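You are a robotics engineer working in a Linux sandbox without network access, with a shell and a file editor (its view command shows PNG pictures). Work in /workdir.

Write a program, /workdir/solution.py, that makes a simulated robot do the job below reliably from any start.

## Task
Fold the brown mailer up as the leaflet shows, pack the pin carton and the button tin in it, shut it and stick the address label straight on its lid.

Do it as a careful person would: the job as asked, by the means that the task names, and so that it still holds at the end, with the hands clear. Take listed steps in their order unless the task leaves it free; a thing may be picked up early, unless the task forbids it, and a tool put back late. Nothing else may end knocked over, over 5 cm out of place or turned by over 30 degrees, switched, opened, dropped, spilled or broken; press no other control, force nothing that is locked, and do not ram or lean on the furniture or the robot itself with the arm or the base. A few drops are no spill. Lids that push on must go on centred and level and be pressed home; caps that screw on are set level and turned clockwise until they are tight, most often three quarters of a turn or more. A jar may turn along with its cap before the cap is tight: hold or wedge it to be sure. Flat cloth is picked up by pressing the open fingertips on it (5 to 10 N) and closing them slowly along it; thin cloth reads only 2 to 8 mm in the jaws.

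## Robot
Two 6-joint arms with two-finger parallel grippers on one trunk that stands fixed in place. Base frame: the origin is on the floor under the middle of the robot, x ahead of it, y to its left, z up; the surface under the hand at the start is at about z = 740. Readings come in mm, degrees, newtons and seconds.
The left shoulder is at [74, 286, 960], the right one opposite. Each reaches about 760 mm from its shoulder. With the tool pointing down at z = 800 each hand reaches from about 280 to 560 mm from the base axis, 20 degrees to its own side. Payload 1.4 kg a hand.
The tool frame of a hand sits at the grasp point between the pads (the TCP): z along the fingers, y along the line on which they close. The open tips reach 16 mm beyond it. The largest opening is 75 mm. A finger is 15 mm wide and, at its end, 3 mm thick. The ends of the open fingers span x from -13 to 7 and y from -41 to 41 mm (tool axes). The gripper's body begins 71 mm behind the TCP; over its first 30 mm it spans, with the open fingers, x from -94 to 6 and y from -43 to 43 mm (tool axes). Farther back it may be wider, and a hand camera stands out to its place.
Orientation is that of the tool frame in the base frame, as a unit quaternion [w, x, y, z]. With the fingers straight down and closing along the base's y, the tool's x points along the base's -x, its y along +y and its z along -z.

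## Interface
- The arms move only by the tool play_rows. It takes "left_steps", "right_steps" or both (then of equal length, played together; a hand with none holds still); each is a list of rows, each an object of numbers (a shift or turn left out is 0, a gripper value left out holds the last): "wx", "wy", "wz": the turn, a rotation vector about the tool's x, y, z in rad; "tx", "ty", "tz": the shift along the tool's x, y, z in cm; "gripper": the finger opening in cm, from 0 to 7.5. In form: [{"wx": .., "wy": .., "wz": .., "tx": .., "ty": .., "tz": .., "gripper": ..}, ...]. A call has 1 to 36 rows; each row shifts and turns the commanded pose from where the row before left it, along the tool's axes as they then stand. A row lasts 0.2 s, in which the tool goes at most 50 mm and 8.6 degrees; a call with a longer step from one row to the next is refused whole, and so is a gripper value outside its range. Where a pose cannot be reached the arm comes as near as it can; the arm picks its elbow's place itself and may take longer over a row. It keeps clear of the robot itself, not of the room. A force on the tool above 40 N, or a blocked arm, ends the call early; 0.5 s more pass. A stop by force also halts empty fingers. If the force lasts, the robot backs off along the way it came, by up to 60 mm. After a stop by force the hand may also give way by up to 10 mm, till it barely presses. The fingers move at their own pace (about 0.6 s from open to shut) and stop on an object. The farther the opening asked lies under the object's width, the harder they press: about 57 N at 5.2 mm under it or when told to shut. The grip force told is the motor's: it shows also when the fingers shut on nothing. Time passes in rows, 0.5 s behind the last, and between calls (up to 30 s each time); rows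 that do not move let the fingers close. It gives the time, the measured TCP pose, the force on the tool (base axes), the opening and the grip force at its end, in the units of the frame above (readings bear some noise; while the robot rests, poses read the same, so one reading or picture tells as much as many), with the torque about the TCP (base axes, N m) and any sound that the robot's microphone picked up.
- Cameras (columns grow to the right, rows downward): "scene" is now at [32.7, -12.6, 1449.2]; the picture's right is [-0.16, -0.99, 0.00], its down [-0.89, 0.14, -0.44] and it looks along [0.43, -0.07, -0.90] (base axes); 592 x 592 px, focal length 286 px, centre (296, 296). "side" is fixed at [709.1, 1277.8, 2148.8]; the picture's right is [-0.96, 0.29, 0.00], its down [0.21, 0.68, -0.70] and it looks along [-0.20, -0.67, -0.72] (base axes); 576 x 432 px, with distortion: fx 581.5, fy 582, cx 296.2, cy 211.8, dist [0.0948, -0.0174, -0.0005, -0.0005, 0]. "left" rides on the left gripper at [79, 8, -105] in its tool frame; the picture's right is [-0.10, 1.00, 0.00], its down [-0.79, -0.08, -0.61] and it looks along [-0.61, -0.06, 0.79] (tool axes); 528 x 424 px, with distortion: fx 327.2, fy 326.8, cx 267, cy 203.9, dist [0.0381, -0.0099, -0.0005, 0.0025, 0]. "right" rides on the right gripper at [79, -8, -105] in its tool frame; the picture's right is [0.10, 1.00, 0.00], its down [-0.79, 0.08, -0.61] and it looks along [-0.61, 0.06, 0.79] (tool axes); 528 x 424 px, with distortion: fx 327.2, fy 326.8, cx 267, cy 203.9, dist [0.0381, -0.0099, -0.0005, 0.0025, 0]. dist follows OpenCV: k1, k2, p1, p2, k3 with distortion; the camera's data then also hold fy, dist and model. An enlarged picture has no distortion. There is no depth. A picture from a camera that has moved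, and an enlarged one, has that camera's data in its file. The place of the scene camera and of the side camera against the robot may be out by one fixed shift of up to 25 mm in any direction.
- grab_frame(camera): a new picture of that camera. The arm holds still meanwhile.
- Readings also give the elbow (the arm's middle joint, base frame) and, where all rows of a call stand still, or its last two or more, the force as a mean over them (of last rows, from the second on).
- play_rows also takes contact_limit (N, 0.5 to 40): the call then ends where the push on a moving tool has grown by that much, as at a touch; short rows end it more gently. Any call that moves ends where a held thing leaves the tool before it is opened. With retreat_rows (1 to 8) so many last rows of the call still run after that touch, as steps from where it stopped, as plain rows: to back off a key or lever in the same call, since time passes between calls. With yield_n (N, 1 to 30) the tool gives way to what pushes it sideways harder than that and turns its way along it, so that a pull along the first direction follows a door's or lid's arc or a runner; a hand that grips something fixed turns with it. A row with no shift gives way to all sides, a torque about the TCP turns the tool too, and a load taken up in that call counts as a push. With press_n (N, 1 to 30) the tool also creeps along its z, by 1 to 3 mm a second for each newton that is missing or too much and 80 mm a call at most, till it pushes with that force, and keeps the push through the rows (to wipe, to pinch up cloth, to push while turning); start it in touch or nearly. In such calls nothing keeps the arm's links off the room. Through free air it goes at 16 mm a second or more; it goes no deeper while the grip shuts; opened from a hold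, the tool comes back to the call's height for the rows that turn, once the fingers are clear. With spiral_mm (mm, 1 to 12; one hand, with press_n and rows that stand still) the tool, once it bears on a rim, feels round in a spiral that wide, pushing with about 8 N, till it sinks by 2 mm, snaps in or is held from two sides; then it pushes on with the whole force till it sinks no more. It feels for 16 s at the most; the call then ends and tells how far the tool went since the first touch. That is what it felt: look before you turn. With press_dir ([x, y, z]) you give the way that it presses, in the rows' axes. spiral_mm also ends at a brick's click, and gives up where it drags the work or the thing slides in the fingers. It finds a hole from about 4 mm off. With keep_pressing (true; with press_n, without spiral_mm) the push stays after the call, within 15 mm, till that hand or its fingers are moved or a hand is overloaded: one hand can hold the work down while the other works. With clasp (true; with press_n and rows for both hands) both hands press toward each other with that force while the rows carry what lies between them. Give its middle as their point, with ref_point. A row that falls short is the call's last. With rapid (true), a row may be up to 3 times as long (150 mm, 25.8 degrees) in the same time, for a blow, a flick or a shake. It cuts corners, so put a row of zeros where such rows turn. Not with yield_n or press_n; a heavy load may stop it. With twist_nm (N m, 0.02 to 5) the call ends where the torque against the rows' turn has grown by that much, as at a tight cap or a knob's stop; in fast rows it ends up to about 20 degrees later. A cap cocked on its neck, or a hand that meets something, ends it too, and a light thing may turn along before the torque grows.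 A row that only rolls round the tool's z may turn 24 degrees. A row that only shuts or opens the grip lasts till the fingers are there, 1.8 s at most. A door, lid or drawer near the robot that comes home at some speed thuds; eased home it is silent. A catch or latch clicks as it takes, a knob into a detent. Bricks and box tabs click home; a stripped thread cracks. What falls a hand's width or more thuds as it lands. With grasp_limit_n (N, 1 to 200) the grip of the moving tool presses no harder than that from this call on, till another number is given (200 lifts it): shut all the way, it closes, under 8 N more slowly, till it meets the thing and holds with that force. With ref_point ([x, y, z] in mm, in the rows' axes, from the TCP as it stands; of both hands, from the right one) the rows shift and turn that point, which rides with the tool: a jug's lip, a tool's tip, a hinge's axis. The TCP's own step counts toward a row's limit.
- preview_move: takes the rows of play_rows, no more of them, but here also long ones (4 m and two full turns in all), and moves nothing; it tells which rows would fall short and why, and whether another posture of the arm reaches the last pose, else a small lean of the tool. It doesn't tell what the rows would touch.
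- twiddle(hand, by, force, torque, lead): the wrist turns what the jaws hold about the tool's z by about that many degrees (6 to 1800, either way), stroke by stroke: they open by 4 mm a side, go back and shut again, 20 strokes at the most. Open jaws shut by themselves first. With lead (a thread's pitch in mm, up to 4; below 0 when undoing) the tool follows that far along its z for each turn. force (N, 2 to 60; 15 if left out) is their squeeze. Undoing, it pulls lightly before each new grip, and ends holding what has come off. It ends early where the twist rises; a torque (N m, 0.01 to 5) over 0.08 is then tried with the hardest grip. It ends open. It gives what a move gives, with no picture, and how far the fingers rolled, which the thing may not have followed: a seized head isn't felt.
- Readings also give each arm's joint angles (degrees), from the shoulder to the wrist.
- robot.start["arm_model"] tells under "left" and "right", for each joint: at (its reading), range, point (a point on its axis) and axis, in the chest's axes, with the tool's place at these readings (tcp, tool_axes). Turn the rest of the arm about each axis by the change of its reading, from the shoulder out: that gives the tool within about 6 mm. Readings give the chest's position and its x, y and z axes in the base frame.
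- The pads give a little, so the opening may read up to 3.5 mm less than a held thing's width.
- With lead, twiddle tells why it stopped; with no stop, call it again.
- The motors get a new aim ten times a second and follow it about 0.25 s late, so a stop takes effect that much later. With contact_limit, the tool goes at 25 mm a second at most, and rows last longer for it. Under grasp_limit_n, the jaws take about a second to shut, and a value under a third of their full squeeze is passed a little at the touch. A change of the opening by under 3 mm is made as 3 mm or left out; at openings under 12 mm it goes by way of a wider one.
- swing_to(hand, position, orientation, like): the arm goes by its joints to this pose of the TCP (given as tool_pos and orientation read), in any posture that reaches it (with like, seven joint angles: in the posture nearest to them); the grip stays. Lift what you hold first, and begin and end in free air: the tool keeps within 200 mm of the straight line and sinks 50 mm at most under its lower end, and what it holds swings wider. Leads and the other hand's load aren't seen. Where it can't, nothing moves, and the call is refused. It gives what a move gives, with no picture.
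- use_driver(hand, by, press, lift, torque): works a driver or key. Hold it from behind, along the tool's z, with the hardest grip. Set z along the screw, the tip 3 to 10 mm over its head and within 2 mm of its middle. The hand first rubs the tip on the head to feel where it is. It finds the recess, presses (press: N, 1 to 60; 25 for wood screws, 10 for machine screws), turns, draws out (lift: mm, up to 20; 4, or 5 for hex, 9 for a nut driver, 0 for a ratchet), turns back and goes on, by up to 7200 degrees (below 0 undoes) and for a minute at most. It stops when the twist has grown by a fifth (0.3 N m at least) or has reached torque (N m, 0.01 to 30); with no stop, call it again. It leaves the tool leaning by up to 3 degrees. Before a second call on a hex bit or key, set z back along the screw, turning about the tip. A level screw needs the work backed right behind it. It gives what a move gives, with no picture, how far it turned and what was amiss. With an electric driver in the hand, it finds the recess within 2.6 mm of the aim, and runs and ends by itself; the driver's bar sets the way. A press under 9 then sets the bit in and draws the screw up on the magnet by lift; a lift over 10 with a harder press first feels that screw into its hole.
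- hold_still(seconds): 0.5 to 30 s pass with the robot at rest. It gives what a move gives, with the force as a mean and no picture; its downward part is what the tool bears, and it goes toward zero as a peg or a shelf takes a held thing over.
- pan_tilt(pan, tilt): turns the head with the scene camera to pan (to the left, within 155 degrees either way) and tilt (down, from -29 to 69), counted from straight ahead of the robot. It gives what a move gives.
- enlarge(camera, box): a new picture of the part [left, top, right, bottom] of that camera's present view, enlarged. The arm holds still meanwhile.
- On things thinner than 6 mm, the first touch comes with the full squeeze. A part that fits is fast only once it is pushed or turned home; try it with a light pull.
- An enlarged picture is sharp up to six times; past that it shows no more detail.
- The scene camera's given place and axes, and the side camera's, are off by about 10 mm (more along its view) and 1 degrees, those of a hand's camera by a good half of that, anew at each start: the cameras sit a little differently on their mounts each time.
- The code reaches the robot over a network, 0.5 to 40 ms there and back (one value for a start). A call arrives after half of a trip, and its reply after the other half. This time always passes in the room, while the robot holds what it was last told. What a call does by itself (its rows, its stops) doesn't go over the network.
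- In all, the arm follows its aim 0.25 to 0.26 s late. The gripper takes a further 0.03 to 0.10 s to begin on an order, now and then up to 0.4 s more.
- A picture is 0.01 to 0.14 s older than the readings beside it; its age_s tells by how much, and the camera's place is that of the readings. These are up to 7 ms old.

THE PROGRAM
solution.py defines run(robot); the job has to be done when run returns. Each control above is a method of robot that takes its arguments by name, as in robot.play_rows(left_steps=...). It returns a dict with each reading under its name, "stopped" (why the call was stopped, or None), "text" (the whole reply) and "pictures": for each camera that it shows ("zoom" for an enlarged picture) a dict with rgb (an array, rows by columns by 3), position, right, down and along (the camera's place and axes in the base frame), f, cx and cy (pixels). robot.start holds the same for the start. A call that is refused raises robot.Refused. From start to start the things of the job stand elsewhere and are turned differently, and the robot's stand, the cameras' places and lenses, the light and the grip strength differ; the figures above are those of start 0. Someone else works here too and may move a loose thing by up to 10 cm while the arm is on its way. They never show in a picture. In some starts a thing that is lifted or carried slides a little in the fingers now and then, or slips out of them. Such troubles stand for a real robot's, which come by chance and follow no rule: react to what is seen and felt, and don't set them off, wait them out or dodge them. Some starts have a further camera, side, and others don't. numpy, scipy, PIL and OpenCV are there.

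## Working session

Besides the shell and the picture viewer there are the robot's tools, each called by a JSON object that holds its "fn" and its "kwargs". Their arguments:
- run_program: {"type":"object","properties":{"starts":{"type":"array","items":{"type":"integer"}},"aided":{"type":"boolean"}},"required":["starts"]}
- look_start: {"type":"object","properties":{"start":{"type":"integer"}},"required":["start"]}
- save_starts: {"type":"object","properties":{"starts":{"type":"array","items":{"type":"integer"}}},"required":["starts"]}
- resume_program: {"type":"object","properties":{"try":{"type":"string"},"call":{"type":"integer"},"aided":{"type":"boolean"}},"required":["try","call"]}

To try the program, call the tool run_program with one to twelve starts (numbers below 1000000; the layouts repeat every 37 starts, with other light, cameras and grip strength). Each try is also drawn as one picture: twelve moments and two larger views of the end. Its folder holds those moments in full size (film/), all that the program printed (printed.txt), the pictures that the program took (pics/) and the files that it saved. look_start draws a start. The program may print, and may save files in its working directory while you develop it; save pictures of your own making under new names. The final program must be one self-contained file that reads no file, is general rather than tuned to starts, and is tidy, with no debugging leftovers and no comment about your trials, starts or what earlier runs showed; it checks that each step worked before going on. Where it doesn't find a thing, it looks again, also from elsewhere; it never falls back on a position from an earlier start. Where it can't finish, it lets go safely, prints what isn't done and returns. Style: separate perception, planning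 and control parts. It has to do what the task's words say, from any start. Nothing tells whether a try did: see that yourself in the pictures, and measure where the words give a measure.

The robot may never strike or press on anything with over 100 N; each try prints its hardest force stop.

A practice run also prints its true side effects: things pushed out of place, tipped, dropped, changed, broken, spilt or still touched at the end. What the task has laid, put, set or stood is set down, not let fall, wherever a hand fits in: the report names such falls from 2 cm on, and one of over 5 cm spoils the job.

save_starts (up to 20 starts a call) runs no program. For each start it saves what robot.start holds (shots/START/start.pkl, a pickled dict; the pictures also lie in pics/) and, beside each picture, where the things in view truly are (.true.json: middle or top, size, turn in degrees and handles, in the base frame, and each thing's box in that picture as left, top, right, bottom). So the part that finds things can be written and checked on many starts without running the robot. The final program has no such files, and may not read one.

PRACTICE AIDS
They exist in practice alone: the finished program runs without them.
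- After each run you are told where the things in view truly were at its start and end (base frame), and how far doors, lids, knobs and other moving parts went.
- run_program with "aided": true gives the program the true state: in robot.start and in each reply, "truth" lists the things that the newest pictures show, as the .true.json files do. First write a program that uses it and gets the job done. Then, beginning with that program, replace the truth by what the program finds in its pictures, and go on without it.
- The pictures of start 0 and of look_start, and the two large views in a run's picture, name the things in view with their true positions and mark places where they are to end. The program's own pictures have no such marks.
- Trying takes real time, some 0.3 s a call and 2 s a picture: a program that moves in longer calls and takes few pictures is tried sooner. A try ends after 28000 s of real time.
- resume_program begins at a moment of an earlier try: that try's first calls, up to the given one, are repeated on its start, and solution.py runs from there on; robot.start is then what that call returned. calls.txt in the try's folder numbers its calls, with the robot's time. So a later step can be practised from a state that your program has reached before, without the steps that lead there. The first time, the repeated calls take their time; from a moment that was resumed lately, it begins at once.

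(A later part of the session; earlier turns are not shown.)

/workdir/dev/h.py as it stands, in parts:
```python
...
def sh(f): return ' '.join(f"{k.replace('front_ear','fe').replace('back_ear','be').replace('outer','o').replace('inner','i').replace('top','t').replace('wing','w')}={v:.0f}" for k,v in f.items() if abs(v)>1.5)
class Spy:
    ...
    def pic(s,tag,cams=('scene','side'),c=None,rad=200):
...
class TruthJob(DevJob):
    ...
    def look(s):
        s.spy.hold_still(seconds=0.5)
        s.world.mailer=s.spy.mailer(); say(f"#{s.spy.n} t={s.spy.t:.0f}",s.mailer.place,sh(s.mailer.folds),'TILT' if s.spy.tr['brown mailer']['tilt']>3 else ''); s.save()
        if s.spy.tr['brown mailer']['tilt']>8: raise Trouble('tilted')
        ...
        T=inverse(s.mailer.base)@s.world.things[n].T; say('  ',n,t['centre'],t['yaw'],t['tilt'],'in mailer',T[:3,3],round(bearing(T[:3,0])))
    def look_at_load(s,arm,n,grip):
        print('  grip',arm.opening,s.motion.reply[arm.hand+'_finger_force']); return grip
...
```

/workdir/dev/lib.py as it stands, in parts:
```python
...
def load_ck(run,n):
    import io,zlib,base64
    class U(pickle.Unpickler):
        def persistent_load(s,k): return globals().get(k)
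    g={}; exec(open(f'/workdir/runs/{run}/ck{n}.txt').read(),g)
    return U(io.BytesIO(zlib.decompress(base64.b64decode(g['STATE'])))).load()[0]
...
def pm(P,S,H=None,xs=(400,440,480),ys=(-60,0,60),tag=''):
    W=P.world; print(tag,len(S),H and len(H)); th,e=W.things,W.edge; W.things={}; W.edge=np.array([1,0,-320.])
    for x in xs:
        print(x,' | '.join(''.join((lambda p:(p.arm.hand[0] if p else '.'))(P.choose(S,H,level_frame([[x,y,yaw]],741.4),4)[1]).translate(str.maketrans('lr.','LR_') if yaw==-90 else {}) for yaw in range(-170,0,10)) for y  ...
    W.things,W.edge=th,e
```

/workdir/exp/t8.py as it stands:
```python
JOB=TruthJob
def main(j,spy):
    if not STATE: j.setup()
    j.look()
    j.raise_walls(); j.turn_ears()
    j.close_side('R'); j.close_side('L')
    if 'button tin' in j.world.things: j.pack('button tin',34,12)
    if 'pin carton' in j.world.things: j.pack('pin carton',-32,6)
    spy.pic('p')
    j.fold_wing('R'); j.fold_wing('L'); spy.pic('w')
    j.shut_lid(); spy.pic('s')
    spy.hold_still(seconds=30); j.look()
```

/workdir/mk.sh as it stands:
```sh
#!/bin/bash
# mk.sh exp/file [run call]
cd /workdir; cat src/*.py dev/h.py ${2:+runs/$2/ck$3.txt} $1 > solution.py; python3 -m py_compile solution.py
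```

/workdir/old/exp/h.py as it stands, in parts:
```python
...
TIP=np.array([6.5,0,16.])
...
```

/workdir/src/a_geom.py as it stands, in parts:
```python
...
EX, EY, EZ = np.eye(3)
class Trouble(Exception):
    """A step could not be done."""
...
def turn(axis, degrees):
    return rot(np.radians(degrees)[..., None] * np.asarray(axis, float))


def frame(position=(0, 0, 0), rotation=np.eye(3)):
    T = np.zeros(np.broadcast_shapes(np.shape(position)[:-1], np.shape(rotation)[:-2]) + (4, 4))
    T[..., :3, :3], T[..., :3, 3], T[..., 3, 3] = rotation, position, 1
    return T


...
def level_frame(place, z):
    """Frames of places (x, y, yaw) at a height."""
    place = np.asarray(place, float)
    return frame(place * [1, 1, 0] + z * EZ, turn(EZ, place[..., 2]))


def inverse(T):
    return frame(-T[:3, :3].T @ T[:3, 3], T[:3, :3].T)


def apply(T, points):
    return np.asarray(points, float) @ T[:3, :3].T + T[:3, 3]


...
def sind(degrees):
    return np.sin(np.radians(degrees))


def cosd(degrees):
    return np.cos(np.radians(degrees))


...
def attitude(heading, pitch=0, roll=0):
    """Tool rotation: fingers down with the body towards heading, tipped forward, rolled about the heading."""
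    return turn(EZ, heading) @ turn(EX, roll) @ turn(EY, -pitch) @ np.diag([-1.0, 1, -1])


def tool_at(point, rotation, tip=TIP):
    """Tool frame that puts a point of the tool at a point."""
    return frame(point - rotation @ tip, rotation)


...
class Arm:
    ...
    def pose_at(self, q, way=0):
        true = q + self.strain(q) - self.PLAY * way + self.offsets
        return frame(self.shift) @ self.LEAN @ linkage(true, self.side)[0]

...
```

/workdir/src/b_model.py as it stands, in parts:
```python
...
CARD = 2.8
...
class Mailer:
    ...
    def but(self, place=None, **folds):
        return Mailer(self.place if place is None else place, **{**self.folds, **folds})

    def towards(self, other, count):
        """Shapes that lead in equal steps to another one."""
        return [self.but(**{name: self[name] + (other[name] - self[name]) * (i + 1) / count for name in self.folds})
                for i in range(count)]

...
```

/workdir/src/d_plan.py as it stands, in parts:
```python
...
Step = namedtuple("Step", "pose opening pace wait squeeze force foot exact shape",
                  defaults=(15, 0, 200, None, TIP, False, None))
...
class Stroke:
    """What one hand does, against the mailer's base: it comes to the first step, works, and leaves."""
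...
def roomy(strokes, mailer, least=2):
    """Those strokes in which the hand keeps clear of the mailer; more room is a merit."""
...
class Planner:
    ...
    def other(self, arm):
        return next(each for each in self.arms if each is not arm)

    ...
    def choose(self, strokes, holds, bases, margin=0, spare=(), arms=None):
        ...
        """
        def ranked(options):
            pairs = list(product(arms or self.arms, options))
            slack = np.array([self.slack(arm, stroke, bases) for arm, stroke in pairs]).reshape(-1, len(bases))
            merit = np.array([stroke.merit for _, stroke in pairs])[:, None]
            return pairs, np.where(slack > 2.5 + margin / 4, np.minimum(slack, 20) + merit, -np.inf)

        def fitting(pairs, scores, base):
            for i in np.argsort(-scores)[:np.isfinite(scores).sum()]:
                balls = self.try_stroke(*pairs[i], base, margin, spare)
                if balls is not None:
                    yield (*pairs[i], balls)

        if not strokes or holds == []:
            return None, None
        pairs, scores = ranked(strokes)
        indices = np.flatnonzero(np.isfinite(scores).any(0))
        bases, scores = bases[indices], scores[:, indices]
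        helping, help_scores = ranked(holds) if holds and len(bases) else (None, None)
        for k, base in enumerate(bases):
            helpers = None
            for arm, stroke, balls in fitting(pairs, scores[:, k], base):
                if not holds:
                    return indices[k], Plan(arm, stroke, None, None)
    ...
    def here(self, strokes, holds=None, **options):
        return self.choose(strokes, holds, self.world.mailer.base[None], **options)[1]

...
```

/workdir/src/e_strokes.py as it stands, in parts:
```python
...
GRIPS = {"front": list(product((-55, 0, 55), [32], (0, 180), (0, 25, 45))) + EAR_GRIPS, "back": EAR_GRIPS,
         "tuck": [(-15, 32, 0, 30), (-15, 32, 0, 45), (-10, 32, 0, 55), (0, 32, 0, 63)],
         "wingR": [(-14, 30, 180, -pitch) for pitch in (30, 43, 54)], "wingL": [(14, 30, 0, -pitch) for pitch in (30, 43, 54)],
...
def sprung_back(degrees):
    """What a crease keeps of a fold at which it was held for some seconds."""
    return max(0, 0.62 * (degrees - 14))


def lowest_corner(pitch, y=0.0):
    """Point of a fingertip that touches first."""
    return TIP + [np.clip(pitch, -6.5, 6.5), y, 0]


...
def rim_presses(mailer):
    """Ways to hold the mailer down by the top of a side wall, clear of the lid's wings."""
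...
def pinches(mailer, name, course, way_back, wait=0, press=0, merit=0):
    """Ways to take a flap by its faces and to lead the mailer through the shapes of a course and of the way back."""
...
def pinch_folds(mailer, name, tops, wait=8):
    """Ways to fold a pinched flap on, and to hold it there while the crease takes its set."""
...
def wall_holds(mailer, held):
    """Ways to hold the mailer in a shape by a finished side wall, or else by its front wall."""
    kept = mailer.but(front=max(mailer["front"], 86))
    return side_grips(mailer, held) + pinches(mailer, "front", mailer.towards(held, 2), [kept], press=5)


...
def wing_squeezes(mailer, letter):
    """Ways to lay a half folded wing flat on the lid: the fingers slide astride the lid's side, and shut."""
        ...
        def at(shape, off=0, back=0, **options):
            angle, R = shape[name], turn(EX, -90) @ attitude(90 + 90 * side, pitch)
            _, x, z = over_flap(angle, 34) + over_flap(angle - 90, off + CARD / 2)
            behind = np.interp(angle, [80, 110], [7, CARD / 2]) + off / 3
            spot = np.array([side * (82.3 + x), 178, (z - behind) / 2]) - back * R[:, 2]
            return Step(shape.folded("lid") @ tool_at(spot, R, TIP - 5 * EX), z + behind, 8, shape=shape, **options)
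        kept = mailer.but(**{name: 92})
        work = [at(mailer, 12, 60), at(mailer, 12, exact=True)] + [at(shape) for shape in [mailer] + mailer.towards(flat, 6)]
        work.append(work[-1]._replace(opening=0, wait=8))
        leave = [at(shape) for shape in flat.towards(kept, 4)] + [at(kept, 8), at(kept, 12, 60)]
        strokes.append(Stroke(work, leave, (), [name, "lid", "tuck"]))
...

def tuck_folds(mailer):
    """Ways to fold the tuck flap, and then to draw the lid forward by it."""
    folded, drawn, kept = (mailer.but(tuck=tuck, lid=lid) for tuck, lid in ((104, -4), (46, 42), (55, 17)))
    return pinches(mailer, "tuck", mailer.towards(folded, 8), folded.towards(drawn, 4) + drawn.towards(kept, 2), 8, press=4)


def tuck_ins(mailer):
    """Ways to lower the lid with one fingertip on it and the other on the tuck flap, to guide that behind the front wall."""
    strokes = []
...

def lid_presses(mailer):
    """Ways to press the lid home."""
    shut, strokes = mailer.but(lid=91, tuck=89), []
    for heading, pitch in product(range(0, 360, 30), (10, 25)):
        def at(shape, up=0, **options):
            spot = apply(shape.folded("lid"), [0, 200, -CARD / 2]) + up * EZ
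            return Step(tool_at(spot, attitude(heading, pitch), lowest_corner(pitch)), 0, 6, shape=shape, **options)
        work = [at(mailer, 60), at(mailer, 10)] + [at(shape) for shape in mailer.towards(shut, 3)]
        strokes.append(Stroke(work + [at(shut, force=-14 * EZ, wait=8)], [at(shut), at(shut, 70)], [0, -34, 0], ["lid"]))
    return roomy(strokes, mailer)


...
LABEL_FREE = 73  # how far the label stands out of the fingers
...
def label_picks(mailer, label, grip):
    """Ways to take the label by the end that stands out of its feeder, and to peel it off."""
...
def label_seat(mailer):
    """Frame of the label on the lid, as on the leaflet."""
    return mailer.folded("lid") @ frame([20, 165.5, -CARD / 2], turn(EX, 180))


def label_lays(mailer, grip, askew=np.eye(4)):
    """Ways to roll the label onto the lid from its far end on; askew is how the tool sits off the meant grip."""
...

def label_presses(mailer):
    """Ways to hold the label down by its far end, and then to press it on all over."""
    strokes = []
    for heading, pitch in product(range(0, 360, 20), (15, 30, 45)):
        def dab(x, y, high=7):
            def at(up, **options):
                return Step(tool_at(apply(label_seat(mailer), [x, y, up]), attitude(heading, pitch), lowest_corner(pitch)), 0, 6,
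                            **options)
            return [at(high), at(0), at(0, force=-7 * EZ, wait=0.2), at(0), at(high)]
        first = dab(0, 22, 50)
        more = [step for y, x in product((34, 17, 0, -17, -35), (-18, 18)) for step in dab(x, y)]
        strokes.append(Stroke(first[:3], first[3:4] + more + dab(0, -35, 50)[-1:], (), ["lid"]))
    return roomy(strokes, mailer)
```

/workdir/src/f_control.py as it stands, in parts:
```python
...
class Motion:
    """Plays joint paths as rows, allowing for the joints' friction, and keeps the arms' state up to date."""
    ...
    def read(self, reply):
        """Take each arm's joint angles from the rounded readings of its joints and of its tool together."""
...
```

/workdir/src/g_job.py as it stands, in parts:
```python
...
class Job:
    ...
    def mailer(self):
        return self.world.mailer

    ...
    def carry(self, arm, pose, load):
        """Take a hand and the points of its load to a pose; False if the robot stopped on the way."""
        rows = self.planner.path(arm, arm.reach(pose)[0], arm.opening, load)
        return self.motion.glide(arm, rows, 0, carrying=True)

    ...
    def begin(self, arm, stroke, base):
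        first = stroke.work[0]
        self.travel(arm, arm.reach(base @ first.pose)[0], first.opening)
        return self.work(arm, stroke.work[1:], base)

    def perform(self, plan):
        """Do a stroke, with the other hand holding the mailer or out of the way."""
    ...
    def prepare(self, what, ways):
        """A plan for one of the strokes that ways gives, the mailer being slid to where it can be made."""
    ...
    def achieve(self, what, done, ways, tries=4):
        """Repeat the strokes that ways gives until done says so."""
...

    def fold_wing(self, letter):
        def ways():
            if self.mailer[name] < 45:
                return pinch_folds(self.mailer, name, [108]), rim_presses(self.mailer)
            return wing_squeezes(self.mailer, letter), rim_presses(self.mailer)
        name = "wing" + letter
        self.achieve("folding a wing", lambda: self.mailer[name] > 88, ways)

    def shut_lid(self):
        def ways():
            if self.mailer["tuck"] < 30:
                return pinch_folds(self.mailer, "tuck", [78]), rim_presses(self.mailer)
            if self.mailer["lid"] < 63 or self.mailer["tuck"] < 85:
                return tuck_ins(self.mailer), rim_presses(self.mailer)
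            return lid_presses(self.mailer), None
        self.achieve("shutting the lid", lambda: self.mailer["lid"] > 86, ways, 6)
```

```bash
cd /workdir && python3 - <<'EOF'
s=open('src/e_strokes.py').read()
s=s.replace('''"tuck": [(-15, 32, 0, 30), (-15, 32, 0, 45), (-10, 32, 0, 55), (0, 32, 0, 63)],''','''"tuck": [(x, 32, heading, pitch) for x, heading in ((-12, 0), (12, 180)) for pitch in (25, 42, 56)],''')
a=s.index('def tuck_folds'); b=s.index('def lid_presses')
s=s[:a]+'''def tuck_folds(mailer, top):
    """Ways to fold the tuck flap with the lid upright."""
    folded, kept = mailer.but(tuck=top, lid=-5), mailer.but(tuck=sprung_back(top), lid=min(mailer["lid"], 10))
    return pinches(mailer, "tuck", mailer.towards(folded, 8), folded.towards(kept, 3), 8, press=4)


def tuck_ins(mailer):
    """Ways to lower the lid astride its front crease; the leading fingertip guides the tuck flap behind the front wall."""
    lid, tuck, strokes = mailer["lid"], mailer["tuck"], []
    yielded = 7 if lid < 7 else 62  # a crease that has been folded once gives way easily
    for heading, pitch in product((0, 180), (10, 25, 40, 50)):
        def at(lid, tuck, radius=41, off=0, push=0, **options):
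            shape = mailer.but(lid=lid, tuck=tuck)
            spot = apply(shape.folded("tuck"), [10 * cosd(heading), 216.6 + radius, -CARD / 2 - off])
            roll, normal = np.interp(lid, [40, 60], [0, 8]) * (tuck > 100), shape.folded("tuck")[:3, 2]
            opening = min(66, (radius * sind(tuck) + CARD) / cosd(lid - roll) + max(0, 110 - tuck))
            tip = lowest_corner(pitch, -cosd(heading) * opening / 2)
            return Step(tool_at(spot, turn(EX, roll) @ attitude(heading, pitch), tip), opening, 6, force=push * normal, shape=shape,
                        **options)
        work = [at(lid, tuck, off=40), at(lid, tuck, off=12, exact=True)]
        work += [at(*angles) for angles in np.linspace([lid, tuck], [yielded, 68], 3)] + [at(yielded - 2, 88, push=1.5)]
        work += [at(angle, 112, np.interp(angle, [30, 55], [40, 34]), push=2.5) for angle in np.arange(55, yielded - 8, -13)[::-1]]
        work += [at(63, 112, 28, push=3), at(72, 110, 21, push=3, wait=0.6)]
        tip, R = lowest_corner(pitch, cosd(heading) * 25), turn(EX, 15) @ attitude(heading, pitch)
        on = Step(tool_at(np.array([0, -24, 58]), R, tip), 50, 6, foot=tip, shape=mailer.but(lid=91, tuck=88))
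        work += [on, on._replace(force=-10 * EZ, wait=1)]
        strokes.append(Stroke(work, [on, on._replace(pose=frame(60 * EZ) @ on.pose)], [0, -30, 0], ["lid", "tuck"]))
    return roomy(strokes, mailer), rim_presses(mailer)


'''+s[b:]
a=s.index('def label_presses')
s=s[:a]+'''def label_dabs(mailer, spots):
    """Ways to press the label on at some spots, one after the other."""
    strokes = []
    for heading, pitch in product(range(0, 360, 20), (15, 30, 45)):
        def at(spot, up, **options):
            pose = tool_at(apply(label_seat(mailer), [*spot, up]), attitude(heading, pitch), lowest_corner(pitch))
            return Step(pose, 0, 6, **options)
        work = [at(spots[0], 50)]
        for spot in spots:
            work += [at(spot, 8), at(spot, 0), at(spot, 0, force=-7 * EZ, wait=0.2), at(spot, 0), at(spot, 8)]
        strokes.append(Stroke(work[:-2], work[-2:] + [at(spots[-1], 50)], (), ["lid"]))
    return strokes
'''
open('src/e_strokes.py','w').write(s)
EOF
cat > /tmp/a.py <<'EOF'
exec(open('dev/lib.py').read())
d=load_ck('080_start28',383); P=d['planner']; W=P.world; m=W.mailer; print(m.place)
W.mailer=m=m.but(wingL=103,wingR=103)
o=dict(xs=(400,440,480,520),ys=(-60,0,60))
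for top in (80,88): pm(P,tuck_folds(m,top),tag='fold',**o)
W.mailer=m=m.but(tuck=44); pm(P,*tuck_ins(m),tag='in',**o); s=tuck_ins(m)[0][0]; print(s.openings, apply(np.eye(4),s.poses[:,:3,3]+16*s.poses[:,:3,2]).T)
W.mailer=m=m.but(lid=91,tuck=88)
for g in ((0,1),(0,-1)): pm(P,label_dabs(m,[(0,22)]),label_lays(m,g),tag=g,**o)
EOF
time python3 /tmp/a.py
```

```text
[427.   3. -86.]
fold 6 None
400 rrrrrrrlLllllllrr | lrrrrrrrLlllllllr | llrrrrrrRlllllllr
440 rrrrrrrrLllllllrr | lrrrrrrrLlllllllr | llrrrrrrRlllllllr
480 rrrrrrrrRllllllrr | lrrrrrrrRlllllllr | llrrrrrrRllllllll
520 rrrrrrrr_lllllllr | lrrrrrrr_lllllllr | llrrrrrr_llllllll
fold 6 None
400 lrrrrrrrLlllllll. | lrrrrrrrLlllllll. | lrrrrrrrRlllllllr
440 rrrrrrr.Llllllllr | lrrrrrrrLlllllllr | lrrrrrrrLllllllll
480 rrrrrrrrRlllllllr | lrrrrrrrRlllllllr | llrrrrrrRllllllll
520 rrrrrrrr_lllllllr | lrrrrrrr_llllllll | lrrrrrrr_llllllll
in 8 30
400 .rrrrrrrRlllllll. | .rrrrrrrLlllllll. | .rrrrrrrLllllllll
440 .rrrrrrrR.lllll.. | .rrrrrrr_lllllll. | ..rrrrrrLlllllll.
480 ..rrrrrr_..llll.. | ..rrrrr._.lllll.. | ..rrrrr._.lllll..
520 ...rrr.._...ll... | ...rrr.._..lll... | ...rr..._..lll...
[66.  66.  66.  66.  66.  65.9 39.9 41.5 45.6 49.5 52.3 50.1 51.4 50.  50.  50.  50. ] [[ 16.4  16.4  16.4  16.4  16.4  16.4  16.4  16.4  16.4  16.4  16.4  16.4  16.4   6.4   6.4   6.4   6.4]
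 [ 91.1  70.7  61.9  47.9  36.5  38.2  32.9  14.7   0.9  -7.9 -14.1 -17.7 -20.2 -48.4 -48.4 -48.4 -48.4]
 [221.9 202.8 194.6 186.  175.4 163.  148.3 136.7 121.1 105.2  89.9  83.2  74.9  52.6  52.6  52.6 112.6]]
(0, 1) 54 3
400 rrrrrlllLllllll.. | rrrrrlllLlllllll. | rrrrrrllLlllllll.
440 rrrrrlllLllllll.. | rrrrrlllLllllll.. | rrrrrrllLlllllll.
480 rrrrrrrlLlllll... | rrrrrlllLllllll.. | rrrrrrllLlllllll.
520 rrrrrrrrLlllll... | rrrrrrrlLllllll.. | rrrrrrllLlllllll.
(0, -1) 54 3
400 .rrrrrrrRrlllllll | .rrrrrrrRrlllllll | ..rrrrrrRrlllllll
440 .rrrrrrrRllllllll | ..rrrrrrRllllllll | ..rrrrrrRrlllllll
480 .rrrrrrrRllllllll | ..rrrrrrRllllllll | ..rrrrrrRllllllll
520 .rrrrrrrLllllllll | ..rrrrrrRllllllll | ...rrrrrRllllllll
real	0m31.383s
user	0m31.242s
sys	0m0.264s
```

```bash
cd /workdir && python3 - <<'EOF'
s=open('src/e_strokes.py').read()
s=s.replace('''def tuck_folds(mailer, top):
    """Ways to fold the tuck flap with the lid upright."""
    folded, kept = mailer.but(tuck=top, lid=-5), mailer.but(tuck=sprung_back(top), lid=min(mailer["lid"], 10))
    return pinches(mailer, "tuck", mailer.towards(folded, 8), folded.towards(kept, 3), 8, press=4)
''','''def tuck_folds(mailer):
    """Ways to fold the tuck flap with the lid upright."""
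    strokes = []
    for top in (88, 96):
        folded, kept = mailer.but(tuck=top, lid=-5), mailer.but(tuck=sprung_back(top), lid=min(mailer["lid"], 10))
        strokes += pinches(mailer, "tuck", mailer.towards(folded, 8), folded.towards(kept, 3), 8, 4, top)
    return strokes
''')
open('src/e_strokes.py','w').write(s)
s=open('src/d_plan.py').read()
s=s.replace('''        def ranked(options):
            pairs = list(product(arms or self.arms, options))''','''        def ranked(options, arms=None):
            pairs = list(product(arms or self.arms, options))''').replace("pairs, scores = ranked(strokes)","pairs, scores = ranked(strokes, arms)")
open('src/d_plan.py','w').write(s)
s=open('src/g_job.py').read()
a=s.index('    def fold_wing')
s=s[:a]+'''    def fold_wing(self, letter):
        def ways():
            strokes = pinch_folds(self.mailer, name, [104]) if self.mailer[name] < 45 else wing_squeezes(self.mailer, letter)
            return strokes, wall_holds(self.mailer, self.mailer)
        name = "wing" + letter
        self.achieve("folding a wing", lambda: self.mailer[name] > 88, ways)

    def shut_lid(self):
        def ways():
            if self.mailer["lid"] > 63 and self.mailer["tuck"] > 85:
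                return lid_presses(self.mailer), None
            if self.mailer["tuck"] < (36 if self.mailer["lid"] < 7 else 48):
                return tuck_folds(self.mailer), None
            return tuck_ins(self.mailer)
        self.achieve("shutting the lid", lambda: self.mailer["lid"] > 87, ways, 8)

    def stick_label(self):
        label = self.look_for_label()
        grips = list(product((0, -15, 15, -30, 30), (1, -1)))
        picks = [(grip, self.planner.here(label_picks(self.mailer, label, grip), spare=["feeder"])) for grip in grips]
        grip, arm = next((grip, plan.arm) for grip, plan in picks if plan)
        presser = self.planner.other(arm)
        self.perform(self.planner.here(label_picks(self.mailer, label, grip), spare=["feeder"], arms=[arm]))
        _, press, _, lay = self.planner.here(label_dabs(self.mailer, [(0, 22)]), label_lays(self.mailer, grip), arms=[presser])
        base = self.mailer.base
        self.carry(arm, base @ lay.poses[0], TIP + [[-30, 0, LABEL_FREE], [30, 0, LABEL_FREE]])
        self.work(arm, lay.work[1:], base)
        self.begin(presser, press, base)
        self.work(arm, lay.leave, base)
        self.work(presser, press.leave, base)
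        self.perform(self.planner.here(label_dabs(self.mailer, list(product((-18, 18), (34, 17, 0, -17, -35))))))
'''
open('src/g_job.py','w').write(s)
s=open('dev/h.py').read()
s=s.replace('''    def look_at_load(''','''    def look_for_label(s):
        t=s.spy.tr['address label']; return level_frame([*t['centre'][:2],t['yaw']],815)
    def look_at_load(''')
open('dev/h.py','w').write(s)
s=open('exp/t8.py').read()
s=s.replace("    spy.hold_still","    j.stick_label(); spy.pic('l'); t=spy.tr['address label']; print(apply(inverse(spy.mailer().base),t['centre']),t)\n    spy.hold_still").replace("    spy.pic('p')\n","")
open('exp/t8.py','w').write(s)
EOF
./mk.sh exp/t8.py 080_start28 383
```

```text
(no output)
```

{"fn": "resume_program", "kwargs": {"try": "080_start28", "call": 383, "aided": true}}

```text
start 28: the program ran to its end; ended at 1423 s after 110 calls; force stops 0; side effects: none; picture: runs/092_start28/film.png
truly, at the start (base frame, mm): brown mailer middle [403.0, -1.0, 741.0], turned -98.0 degrees; pin carton middle [676.0, 223.0, 748.0], turned -140.0 degrees; brown mailer inside top [406.0, -2.0, 743.0], turned -98.0 degrees; button tin middle [388.0, 336.0, 748.0], turned 18.0 degrees; address label middle [608.0, -337.0, 815.0], turned -78.0 degrees; brown mailer right front ear middle [307.0, -103.0, 741.0], turned to -0.0 degrees (shut 90.0, open 0.0); brown mailer left front ear middle [337.0, 122.0, 741.0], turned to -0.0 degrees (shut 90.0, open 0.0); brown mailer right outer wall middle [386.0, -123.0, 741.0], turned to -0.0 degrees (shut 90.0, open 0.0); brown mailer left wall top middle [423.0, 152.0, 741.0], turned to 0.0 degrees (shut 90.0, open 0.0); brown mailer left inner wall middle [427.0, 184.0, 741.0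], turned to 0.0 degrees (shut 90.0, open 0.0); brown mailer left outer wall middle [419.0, 120.0, 741.0], turned to -0.0 degrees (shut 90.0, open 0.0); brown mailer right wall top middle [382.0, -155.0, 741.0], turned to 0.0 degrees (shut 90.0, open 0.0); brown mailer front wall middle [321.0, 10.0, 741.0], turned to -0.0 degrees (shut 90.0, open 0.0); brown mailer right inner wall middle [378.0, -186.0, 741.0], turned to 0.0 degrees (shut 90.0, open 0.0); brown mailer right back ear middle [468.0, -125.0, 741.0], turned to 0.0 degrees (shut 90.0, open 0.0); brown mailer left back ear middle [498.0, 101.0, 741.0], turned to 0.0 degrees (shut 90.0, open 0.0)
truly, at the end (base frame, mm): brown mailer middle [418.0, -8.0, 741.0], turned -86.0 degrees; pin carton middle [416.0, 25.0, 751.0], turned -177.0 degrees; brown mailer inside top [422.0, -7.0, 743.0], turned -86.0 degrees; button tin middle [425.0, -42.0, 751.0], turned 3.0 degrees; address label middle [608.0, -337.0, 815.0], turned -78.0 degrees; brown mailer right wall top middle [424.0, -98.0, 799.0], turned to 92.4 degrees (shut 90.0, open 0.0); brown mailer front wall middle [364.0, -11.0, 770.0], turned to 91.0 degrees (shut 90.0, open 0.0); brown mailer right inner wall middle [424.0, -94.0, 771.0], turned to 86.9 degrees (shut 90.0, open 0.0); brown mailer right lid wing middle [454.0, -83.0, 852.0], turned to 102.8 degrees (shut 90.0, open 0.0); brown mailer right outer wall middle [424.0, -101.0, 771.0], turned to 89.5 degrees (shut 90.0, open 0.0); brown mailer lid middle [469.0, -4.0, 852.0], turned to 1.4 degrees (shut 90.0, open 0.0); brown mailer back wall middle [471.0, -4.0, 771.0], turned to 90.7 degrees (shut 90.0, open 0.0); brown mailer tuck flap middle [466.0, -4.0, 930.0], turned to -0.9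 degrees (shut 90.0, open 0.0); brown mailer left wall top middle [411.0, 82.0, 800.0], turned to 84.0 degrees (shut 90.0, open 0.0); brown mailer left front ear middle [382.0, 80.0, 769.0], turned to 89.5 degrees (shut 90.0, open 0.0); brown mailer left inner wall middle [412.0, 79.0, 772.0], turned to 95.2 degrees (shut 90.0, open 0.0)
truly, parts that move: brown mailer right front ear turns from 90 (shut) to 0 (open) degrees: -0 at the start, -0 to -0 on the way, -0 at the end; brown mailer left front ear turns from 90 (shut) to 0 (open) degrees: -0 at the start, -0 to 89.5 on the way, 89.5 at the end; brown mailer right outer wall turns from 90 (shut) to 0 (open) degrees: -0 at the start, -0 to 89.5 on the way, 89.5 at the end; brown mailer left wall top turns from 90 (shut) to 0 (open) degrees: 0 at the start, 0 to 84 on the way, 84 at the end; brown mailer left inner wall turns from 90 (shut) to 0 (open) degrees: 0 at the start, 0 to 96.7 on the way, 95.2 at the end; brown mailer left outer wall turns from 90 (shut) to 0 (open) degrees: -0 at the start, -0 to 90.4 on the way, 89.6 at the end; brown mailer right wall top turns from 90 (shut) to 0 (open) degrees: 0 at the start, 0 to 92.5 on the way, 92.4 at the end; brown mailer front wall turns from 90 (shut) to 0 (open) degrees: -0 at the start, -0 to 91.1 on the way, 91 at the end
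#384 t=1109 [427.   3. -86.] front=91 back=90 oR=90 tR=92 iR=87 beR=90 feR=90 oL=90 tL=83 iL=96 beL=90 feL=90 
#385 t=1110 [427.   3. -86.] front=91 back=90 oR=90 tR=92 iR=87 beR=90 feR=90 oL=90 tL=83 iL=96 beL=90 feL=90 
   pin carton [425.0, 36.0, 751.0] -176.0 0 in mailer [-33.1   0.3   9.6] -90
  do right z=[-0.7  0.  -0.7] at=[175.  52. 183.] n=17 hold [-11. -53.  43.] cpu=1
#403 t=1165 [429.   3. -86.] front=90 back=90 oR=90 tR=92 iR=87 beR=90 feR=90 wR=58 oL=90 tL=83 iL=96 beL=90 feL=90 
  do right z=[-0.8 -0.  -0.5] at=[179.  50. 160.] n=16 hold [-90. -18.  48.] cpu=1
#422 t=1218 [428.   5. -86.] front=90 back=90 oR=90 tR=92 iR=87 beR=90 feR=90 wR=103 oL=90 tL=84 iL=95 beL=90 feL=90 
  do left z=[ 0.7  0.  -0.7] at=[-175.   47.  183.] n=17 hold [ 11. -54.  43.] cpu=2
#442 t=1277 [426.   5. -86.] front=90 back=89 oR=90 tR=92 iR=87 beR=90 feR=90 wR=103 oL=90 tL=84 iL=95 beL=90 feL=90 wL=59 
  do left z=[ 0.8  0.  -0.5] at=[-179.   48.  160.] n=16 hold [ 11. -54.  43.] cpu=2
#459 t=1325 [419.   2. -85.] front=91 back=91 oR=90 tR=92 iR=87 beR=90 feR=90 wR=103 oL=90 tL=84 iL=95 beL=90 feL=90 wL=60 
  do left z=[ 0.8  0.  -0.5] at=[-178.   43.  160.] n=16 hold [  7. -53.  46.] cpu=3
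#476 t=1374 [423.  -4. -87.] front=90 back=89 oR=90 tR=92 iR=87 beR=90 feR=90 wR=103 oL=90 tL=84 iL=95 beL=90 feL=90 wL=79 
  do left z=[ 0.8 -0.  -0.5] at=[-169.   49.  160.] n=16 hold [ 11. -54.  43.] cpu=3
#493 t=1423 [418.  -8. -86.] front=91 back=91 oR=90 tR=92 iR=87 beR=90 feR=90 wR=103 oL=90 tL=84 iL=95 beL=90 feL=90 wL=79 
Trouble(what + " did not work")
<run_path>.Trouble: folding a wing did not work

real 650 cpu 4
```

```bash
cd /workdir && cat > exp/t9.py <<'EOF'
JOB=TruthJob
def main(j,spy):
    global VERBOSE
    VERBOSE=True
    j.perform(j.planner.here(wing_squeezes(j.mailer,'L'),wall_holds(j.mailer,j.mailer))); j.look()
EOF
./mk.sh exp/t9.py 092_start28 442
```

```text
(no output)
```

{"fn": "resume_program", "kwargs": {"try": "092_start28", "call": 442, "aided": true}}

```text
start 28: the program ran to its end; ended at 1342 s after 28 calls; force stops 0; side effects: none; picture: runs/093_start28/film.png
truly, at the start (base frame, mm): brown mailer middle [403.0, -1.0, 741.0], turned -98.0 degrees; pin carton middle [676.0, 223.0, 748.0], turned -140.0 degrees; brown mailer inside top [406.0, -2.0, 743.0], turned -98.0 degrees; button tin middle [388.0, 336.0, 748.0], turned 18.0 degrees; address label middle [608.0, -337.0, 815.0], turned -78.0 degrees; brown mailer right front ear middle [307.0, -103.0, 741.0], turned to -0.0 degrees (shut 90.0, open 0.0); brown mailer left front ear middle [337.0, 122.0, 741.0], turned to -0.0 degrees (shut 90.0, open 0.0); brown mailer right outer wall middle [386.0, -123.0, 741.0], turned to -0.0 degrees (shut 90.0, open 0.0); brown mailer left wall top middle [423.0, 152.0, 741.0], turned to 0.0 degrees (shut 90.0, open 0.0); brown mailer left inner wall middle [427.0, 184.0, 741.0], turned to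 0.0 degrees (shut 90.0, open 0.0); brown mailer left outer wall middle [419.0, 120.0, 741.0], turned to -0.0 degrees (shut 90.0, open 0.0); brown mailer right wall top middle [382.0, -155.0, 741.0], turned to 0.0 degrees (shut 90.0, open 0.0); brown mailer front wall middle [321.0, 10.0, 741.0], turned to -0.0 degrees (shut 90.0, open 0.0); brown mailer right inner wall middle [378.0, -186.0, 741.0], turned to 0.0 degrees (shut 90.0, open 0.0); brown mailer right back ear middle [468.0, -125.0, 741.0], turned to 0.0 degrees (shut 90.0, open 0.0); brown mailer left back ear middle [498.0, 101.0, 741.0], turned to 0.0 degrees (shut 90.0, open 0.0)
truly, at the end (base frame, mm): brown mailer middle [426.0, 4.0, 741.0], turned -86.0 degrees; pin carton middle [424.0, 36.0, 751.0], turned -176.0 degrees; brown mailer inside top [430.0, 4.0, 743.0], turned -86.0 degrees; button tin middle [432.0, -31.0, 751.0], turned 3.0 degrees; address label middle [608.0, -337.0, 815.0], turned -78.0 degrees; brown mailer right wall top middle [432.0, -86.0, 799.0], turned to 92.4 degrees (shut 90.0, open 0.0); brown mailer front wall middle [372.0, 0.0, 770.0], turned to 89.5 degrees (shut 90.0, open 0.0); brown mailer right inner wall middle [432.0, -82.0, 771.0], turned to 86.9 degrees (shut 90.0, open 0.0); brown mailer right outer wall middle [433.0, -89.0, 771.0], turned to 89.5 degrees (shut 90.0, open 0.0); brown mailer right lid wing middle [463.0, -71.0, 852.0], turned to 102.8 degrees (shut 90.0, open 0.0); brown mailer lid middle [478.0, 8.0, 852.0], turned to 1.0 degrees (shut 90.0, open 0.0); brown mailer back wall middle [479.0, 8.0, 771.0], turned to 90.3 degrees (shut 90.0, open 0.0); brown mailer tuck flap middle [477.0, 8.0, 930.0], turned to -0.0 degrees (shut 90.0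, open 0.0); brown mailer left wall top middle [419.0, 94.0, 800.0], turned to 84.0 degrees (shut 90.0, open 0.0); brown mailer left front ear middle [389.0, 92.0, 769.0], turned to 89.5 degrees (shut 90.0, open 0.0); brown mailer left lid wing middle [452.0, 83.0, 852.0], turned to 103.0 degrees (shut 90.0, open 0.0)
truly, parts that move: brown mailer right front ear turns from 90 (shut) to 0 (open) degrees: -0 at the start, -0 to -0 on the way, -0 at the end; brown mailer left front ear turns from 90 (shut) to 0 (open) degrees: -0 at the start, -0 to 89.5 on the way, 89.5 at the end; brown mailer right outer wall turns from 90 (shut) to 0 (open) degrees: -0 at the start, -0 to 89.5 on the way, 89.5 at the end; brown mailer left wall top turns from 90 (shut) to 0 (open) degrees: 0 at the start, 0 to 84 on the way, 84 at the end; brown mailer left inner wall turns from 90 (shut) to 0 (open) degrees: 0 at the start, 0 to 96.7 on the way, 95.3 at the end; brown mailer left outer wall turns from 90 (shut) to 0 (open) degrees: -0 at the start, -0 to 90.4 on the way, 89.5 at the end; brown mailer right wall top turns from 90 (shut) to 0 (open) degrees: 0 at the start, 0 to 92.5 on the way, 92.4 at the end; brown mailer front wall turns from 90 (shut) to 0 (open) degrees: -0 at the start, -0 to 90.7 on the way, 89.5 at the end
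  do left z=[ 0.8  0.  -0.5] at=[-179.   48.  160.] n=16 hold [ 11. -54.  43.] cpu=1
    445 r tip=[  0. -52.  32.] e=[0. 0. 0.] F=[1. 0. 1.] w=30/0 B=[0. 0.],0,0 
    446 r tip=[  1. -53.  31.] e=[ 1.  1. -1.] F=[-2.  5.  0.] w=2/55 B=[0. 0.],0,0 
    447 r tip=[  2. -54.  29.] e=[-8.  6.  6.] F=[-2.  4.  8.] w=2/55 B=[0. 0.],0,0 
    448 r tip=[  2. -54.  29.] e=[-8.  6.  6.] F=[-0.  3.  9.] w=2/55 B=[0. 0.],0,0 
    450 l tip=[-114.   49.  119.] e=[ 0.  0. -0.] F=[-1.  0.  2.] w=33/0 B=[0. 0.],0,0 
    451 l tip=[-103.   44.  117.] e=[ 0.  1. -3.] F=[-1.  6. -1.] w=36/0 B=[0. 0.],0,0 wL=62
    452 l tip=[-95.  42. 117.] e=[-1.  1. -3.] F=[-1.  6. -1.] w=40/0 B=[0. 0.],0,0 wL=77
    453 l tip=[-84.  38. 116.] e=[-1. -1. -3.] F=[-2.  5. -2.] w=37/0 B=[0. 0.],0,0 wL=93
    454 l tip=[-74.  39. 117.] e=[-2.  0. -3.] F=[-3. -3.  1.] w=33/1 B=[0. 0.],0,0 wL=111
    455 l tip=[-65.  43. 116.] e=[-3.  1. -4.] F=[-4. -4. -0.] w=27/0 B=[0. 0.],0,0 wL=130
    456 l tip=[-60.  47. 116.] e=[-3.  1. -4.] F=[-3. -5.  1.] w=17/1 B=[ 1. -0.],0,0 wL=152
    457 l tip=[-57.  52. 116.] e=[-4.  1. -3.] F=[-4. -2.  1.] w=7/2 B=[ 1. -0.],0,0 wL=172
    459 l tip=[-57.  52. 116.] e=[-4.  0. -3.] F=[-4.  3.  4.] w=6/55 B=[ 1. -0.],0,0 
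    460 l tip=[-58.  48. 114.] e=[-1.  2. -6.] F=[ 1.  5. -1.] w=18/0 B=[ 1. -0.],0,0 wL=151
    461 l tip=[-63.  42. 116.] e=[ 1.  0. -3.] F=[ 1.  7. -2.] w=28/0 B=[ 1. -0.],0,0 wL=134
    462 l tip=[-74.  39. 117.] e=[ 1.  1. -3.] F=[ 2.  4. -2.] w=34/0 B=[ 1. -0.],0,0 wL=115
    463 l tip=[-85.  37. 116.] e=[ 1. -2. -3.] F=[ 1.  1. -4.] w=39/0 B=[ 1. -0.],0,0 wL=103
    464 l tip=[-93.  40. 117.] e=[ 2. -1. -2.] F=[ 2.  1. -1.] w=42/0 B=[ 1. -0.],0,0 
    465 l tip=[-147.   40.  149.] e=[ 2. -1. -2.] F=[ 1.  2. -2.] w=42/0 B=[ 1. -0.],0,0 
    467 r tip=[  0. -54.  31.] e=[ 1.  0. -1.] F=[-1.  3. -1.] w=2/55 B=[ 1. -0.],0,0 
    468 r tip=[ -1. -53.  32.] e=[ 0.  1. -0.] F=[-2.  3. -2.] w=26/0 B=[ 1. -0.],0,0 
    469 r tip=[ 49. -54.  79.] e=[ 0.  1. -3.] F=[-1.  3. -2.] w=30/0 B=[ 1. -0.],0,0 
#470 t=1342 [426.   4. -86.] front=90 back=90 oR=90 tR=92 iR=87 beR=90 feR=90 wR=103 oL=90 tL=84 iL=95 beL=90 feL=90 wL=103 
real 130 cpu 1
```

```bash
cd /workdir && cat > exp/t9.py <<'EOF'
JOB=TruthJob
def main(j,spy):
    f=Motion.play
    def play(self,arm,track,*a,**k):
        if arm.hand=='left' and len(track)>40:
            print([round(o) for q,o in track[:22]]); print([round(apply(inverse(j.mailer.base)@arm.pose_at(q),TIP)[0]) for q,o in track[:22]])
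            f(self,arm,track[:22],*a,**k); print(sh(spy.ang),arm.opening,apply(inverse(spy.mailer().base)@arm.pose,TIP)); spy.pic('a',('scene','side','left'),apply(j.mailer.base,[-70,40,120]),100); raise Trouble('x')
        return f(self,arm,track,*a,**k)
    Motion.play=play
    j.perform(j.planner.here(wing_squeezes(j.mailer,'L'),wall_holds(j.mailer,j.mailer))); j.look()
EOF
./mk.sh exp/t9.py 092_start28 442
```

```text
(no output)
```

{"fn": "resume_program", "kwargs": {"try": "092_start28", "call": 442, "aided": true}}

```text
start 28: the program ran to its end; ended at 1300 s after 13 calls; force stops 0; side effects: pc box front is still touched; pc box lid is still touched; pc box left dust is still touched; picture: runs/094_start28/film.png
truly, at the start (base frame, mm): brown mailer middle [403.0, -1.0, 741.0], turned -98.0 degrees; pin carton middle [676.0, 223.0, 748.0], turned -140.0 degrees; brown mailer inside top [406.0, -2.0, 743.0], turned -98.0 degrees; button tin middle [388.0, 336.0, 748.0], turned 18.0 degrees; address label middle [608.0, -337.0, 815.0], turned -78.0 degrees; brown mailer right front ear middle [307.0, -103.0, 741.0], turned to -0.0 degrees (shut 90.0, open 0.0); brown mailer left front ear middle [337.0, 122.0, 741.0], turned to -0.0 degrees (shut 90.0, open 0.0); brown mailer right outer wall middle [386.0, -123.0, 741.0], turned to -0.0 degrees (shut 90.0, open 0.0); brown mailer left wall top middle [423.0, 152.0, 741.0], turned to 0.0 degrees (shut 90.0, open 0.0); brown mailer left inner wall middle [427.0, 184.0, 741.0], turned to 0.0 degrees (shut 90.0, open 0.0); brown mailer left outer wall middle [419.0, 120.0, 741.0], turned to -0.0 degrees (shut 90.0, open 0.0); brown mailer right wall top middle [382.0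, -155.0, 741.0], turned to 0.0 degrees (shut 90.0, open 0.0); brown mailer front wall middle [321.0, 10.0, 741.0], turned to -0.0 degrees (shut 90.0, open 0.0); brown mailer right inner wall middle [378.0, -186.0, 741.0], turned to 0.0 degrees (shut 90.0, open 0.0); brown mailer right back ear middle [468.0, -125.0, 741.0], turned to 0.0 degrees (shut 90.0, open 0.0); brown mailer left back ear middle [498.0, 101.0, 741.0], turned to 0.0 degrees (shut 90.0, open 0.0)
truly, at the end (base frame, mm): brown mailer middle [425.0, 2.0, 741.0], turned -86.0 degrees; pin carton middle [424.0, 35.0, 751.0], turned -177.0 degrees; button tin middle [432.0, -33.0, 751.0], turned 2.0 degrees; address label middle [608.0, -337.0, 815.0], turned -78.0 degrees; brown mailer front wall middle [371.0, -1.0, 770.0], turned to 90.0 degrees (shut 90.0, open 0.0); brown mailer left lid wing middle [471.0, 66.0, 853.0], turned to 172.0 degrees (shut 90.0, open 0.0); brown mailer lid middle [478.0, 6.0, 852.0], turned to 0.6 degrees (shut 90.0, open 0.0); brown mailer right front ear middle [401.0, -90.0, 769.0], turned to 89.5 degrees (shut 90.0, open 0.0); brown mailer left wall top middle [419.0, 92.0, 800.0], turned to 84.0 degrees (shut 90.0, open 0.0); brown mailer right inner wall middle [431.0, -84.0, 771.0], turned to 86.8 degrees (shut 90.0, open 0.0); brown mailer tuck flap middle [477.0, 6.0, 930.0], turned to -0.0 degrees (shut 90.0, open 0.0); brown mailer right wall top middle [431.0, -88.0, 799.0], turned to 92.4 degrees (shut 90.0, open 0.0); brown mailer right outer wall middle [431.0, -91.0, 771.0], turned to 89.5 degrees (shut 90.0, open 0.0); brown mailer left back ear middle [450.0, 94.0, 769.0], turned to 89.5 degrees (shut 90.0, open 0.0); brown mailer left inner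 wall middle [420.0, 89.0, 772.0], turned to 95.3 degrees (shut 90.0, open 0.0); brown mailer back wall middle [479.0, 6.0, 771.0], turned to 90.2 degrees (shut 90.0, open 0.0)
truly, parts that move: brown mailer right front ear turns from 90 (shut) to 0 (open) degrees: -0 at the start, -0 to 89.5 on the way, 89.5 at the end; brown mailer left front ear turns from 90 (shut) to 0 (open) degrees: -0 at the start, -0 to 89.5 on the way, 89.5 at the end; brown mailer right outer wall turns from 90 (shut) to 0 (open) degrees: -0 at the start, -0 to 89.5 on the way, 89.5 at the end; brown mailer left wall top turns from 90 (shut) to 0 (open) degrees: 0 at the start, 0 to 84 on the way, 84 at the end; brown mailer left inner wall turns from 90 (shut) to 0 (open) degrees: 0 at the start, 0 to 95.3 on the way, 95.3 at the end; brown mailer left outer wall turns from 90 (shut) to 0 (open) degrees: -0 at the start, -0 to 89.5 on the way, 89.5 at the end; brown mailer right wall top turns from 90 (shut) to 0 (open) degrees: 0 at the start, 0 to 92.5 on the way, 92.4 at the end; brown mailer front wall turns from 90 (shut) to 0 (open) degrees: -0 at the start, -0 to 90 on the way, 90 at the end
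  do left z=[ 0.8  0.  -0.5] at=[-179.   48.  160.] n=16 hold [ 11. -54.  43.] cpu=1
[33, 33, 33, 33, 39, 39, 39, 39, 34, 34, 29, 29, 22, 17, 7, 0, 0, 0, 0, 0, 0, 0]
[-113, -110, -106, -101, -96, -91, -86, -80, -75, -70, -66, -62, -58, -55, -52, -52, -52, -52, -52, -52, -52, -52]
feR=90 feL=90 oR=90 tL=84 iL=95 oL=90 tR=92 front=90 iR=87 beR=90 beL=90 back=90 wR=103 wL=172 5.6 [-59.1  53.2 117.1]
                                       ^^^^^^^^^^^^^^^^^^
<run_path>.Trouble: x

real 47 cpu 2
```

```bash
cd /workdir && python3 - <<'EOF'
s=open('src/e_strokes.py').read()
s=s.replace('''R, TIP - 5 * EX), z + behind, 8, shape=shape, **options)
        kept = mailer.but(**{name: 92})
        work = [at(mailer, 12, 60), at(mailer, 12, exact=True)] + [at(shape) for shape in [mailer] + mailer.towards(flat, 6)]
        work.append(work[-1]._replace(opening=0, wait=8))
        leave = [at(shape) for shape in flat.towards(kept, 4)] + [at(kept, 8), at(kept, 12, 60)]''','''R, TIP - 5 * EX), z + behind, shape=shape, **options)
        kept, over = mailer.but(**{name: 92}), mailer.but(**{name: 120})
        work = [at(mailer, 12, 60), at(mailer, 12, exact=True), at(mailer, pace=5)]
        work += [at(shape, pace=5, wait=0.4 * (shape[name] > 119), force=-1.5 * side * EX)
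                 for shape in mailer.towards(over, 3) + over.towards(flat, 2)]
        work.append(at(flat, wait=8)._replace(opening=0))
        leave = [at(shape, pace=8) for shape in flat.towards(kept, 4)] + [at(kept, 8), at(kept, 12, 60)]''')
s=s.replace("opening, 6, force=push * normal","opening, 4, force=push * normal")
open('src/e_strokes.py','w').write(s)
s=open('exp/t8.py').read()
s=s.replace("    j.shut_lid()","    global VERBOSE\n    j.perform(j.prepare('t',lambda:(tuck_folds(j.mailer),None))); j.look(); VERBOSE=True\n    j.perform(j.prepare('t',lambda:tuck_ins(j.mailer))); j.look(); VERBOSE=False\n    if j.mailer['lid']<87: return\n    j.shut_lid()")
open('exp/t9.py','w').write(s)
EOF
./mk.sh exp/t9.py 092_start28 442
```

```text
(no output)
```

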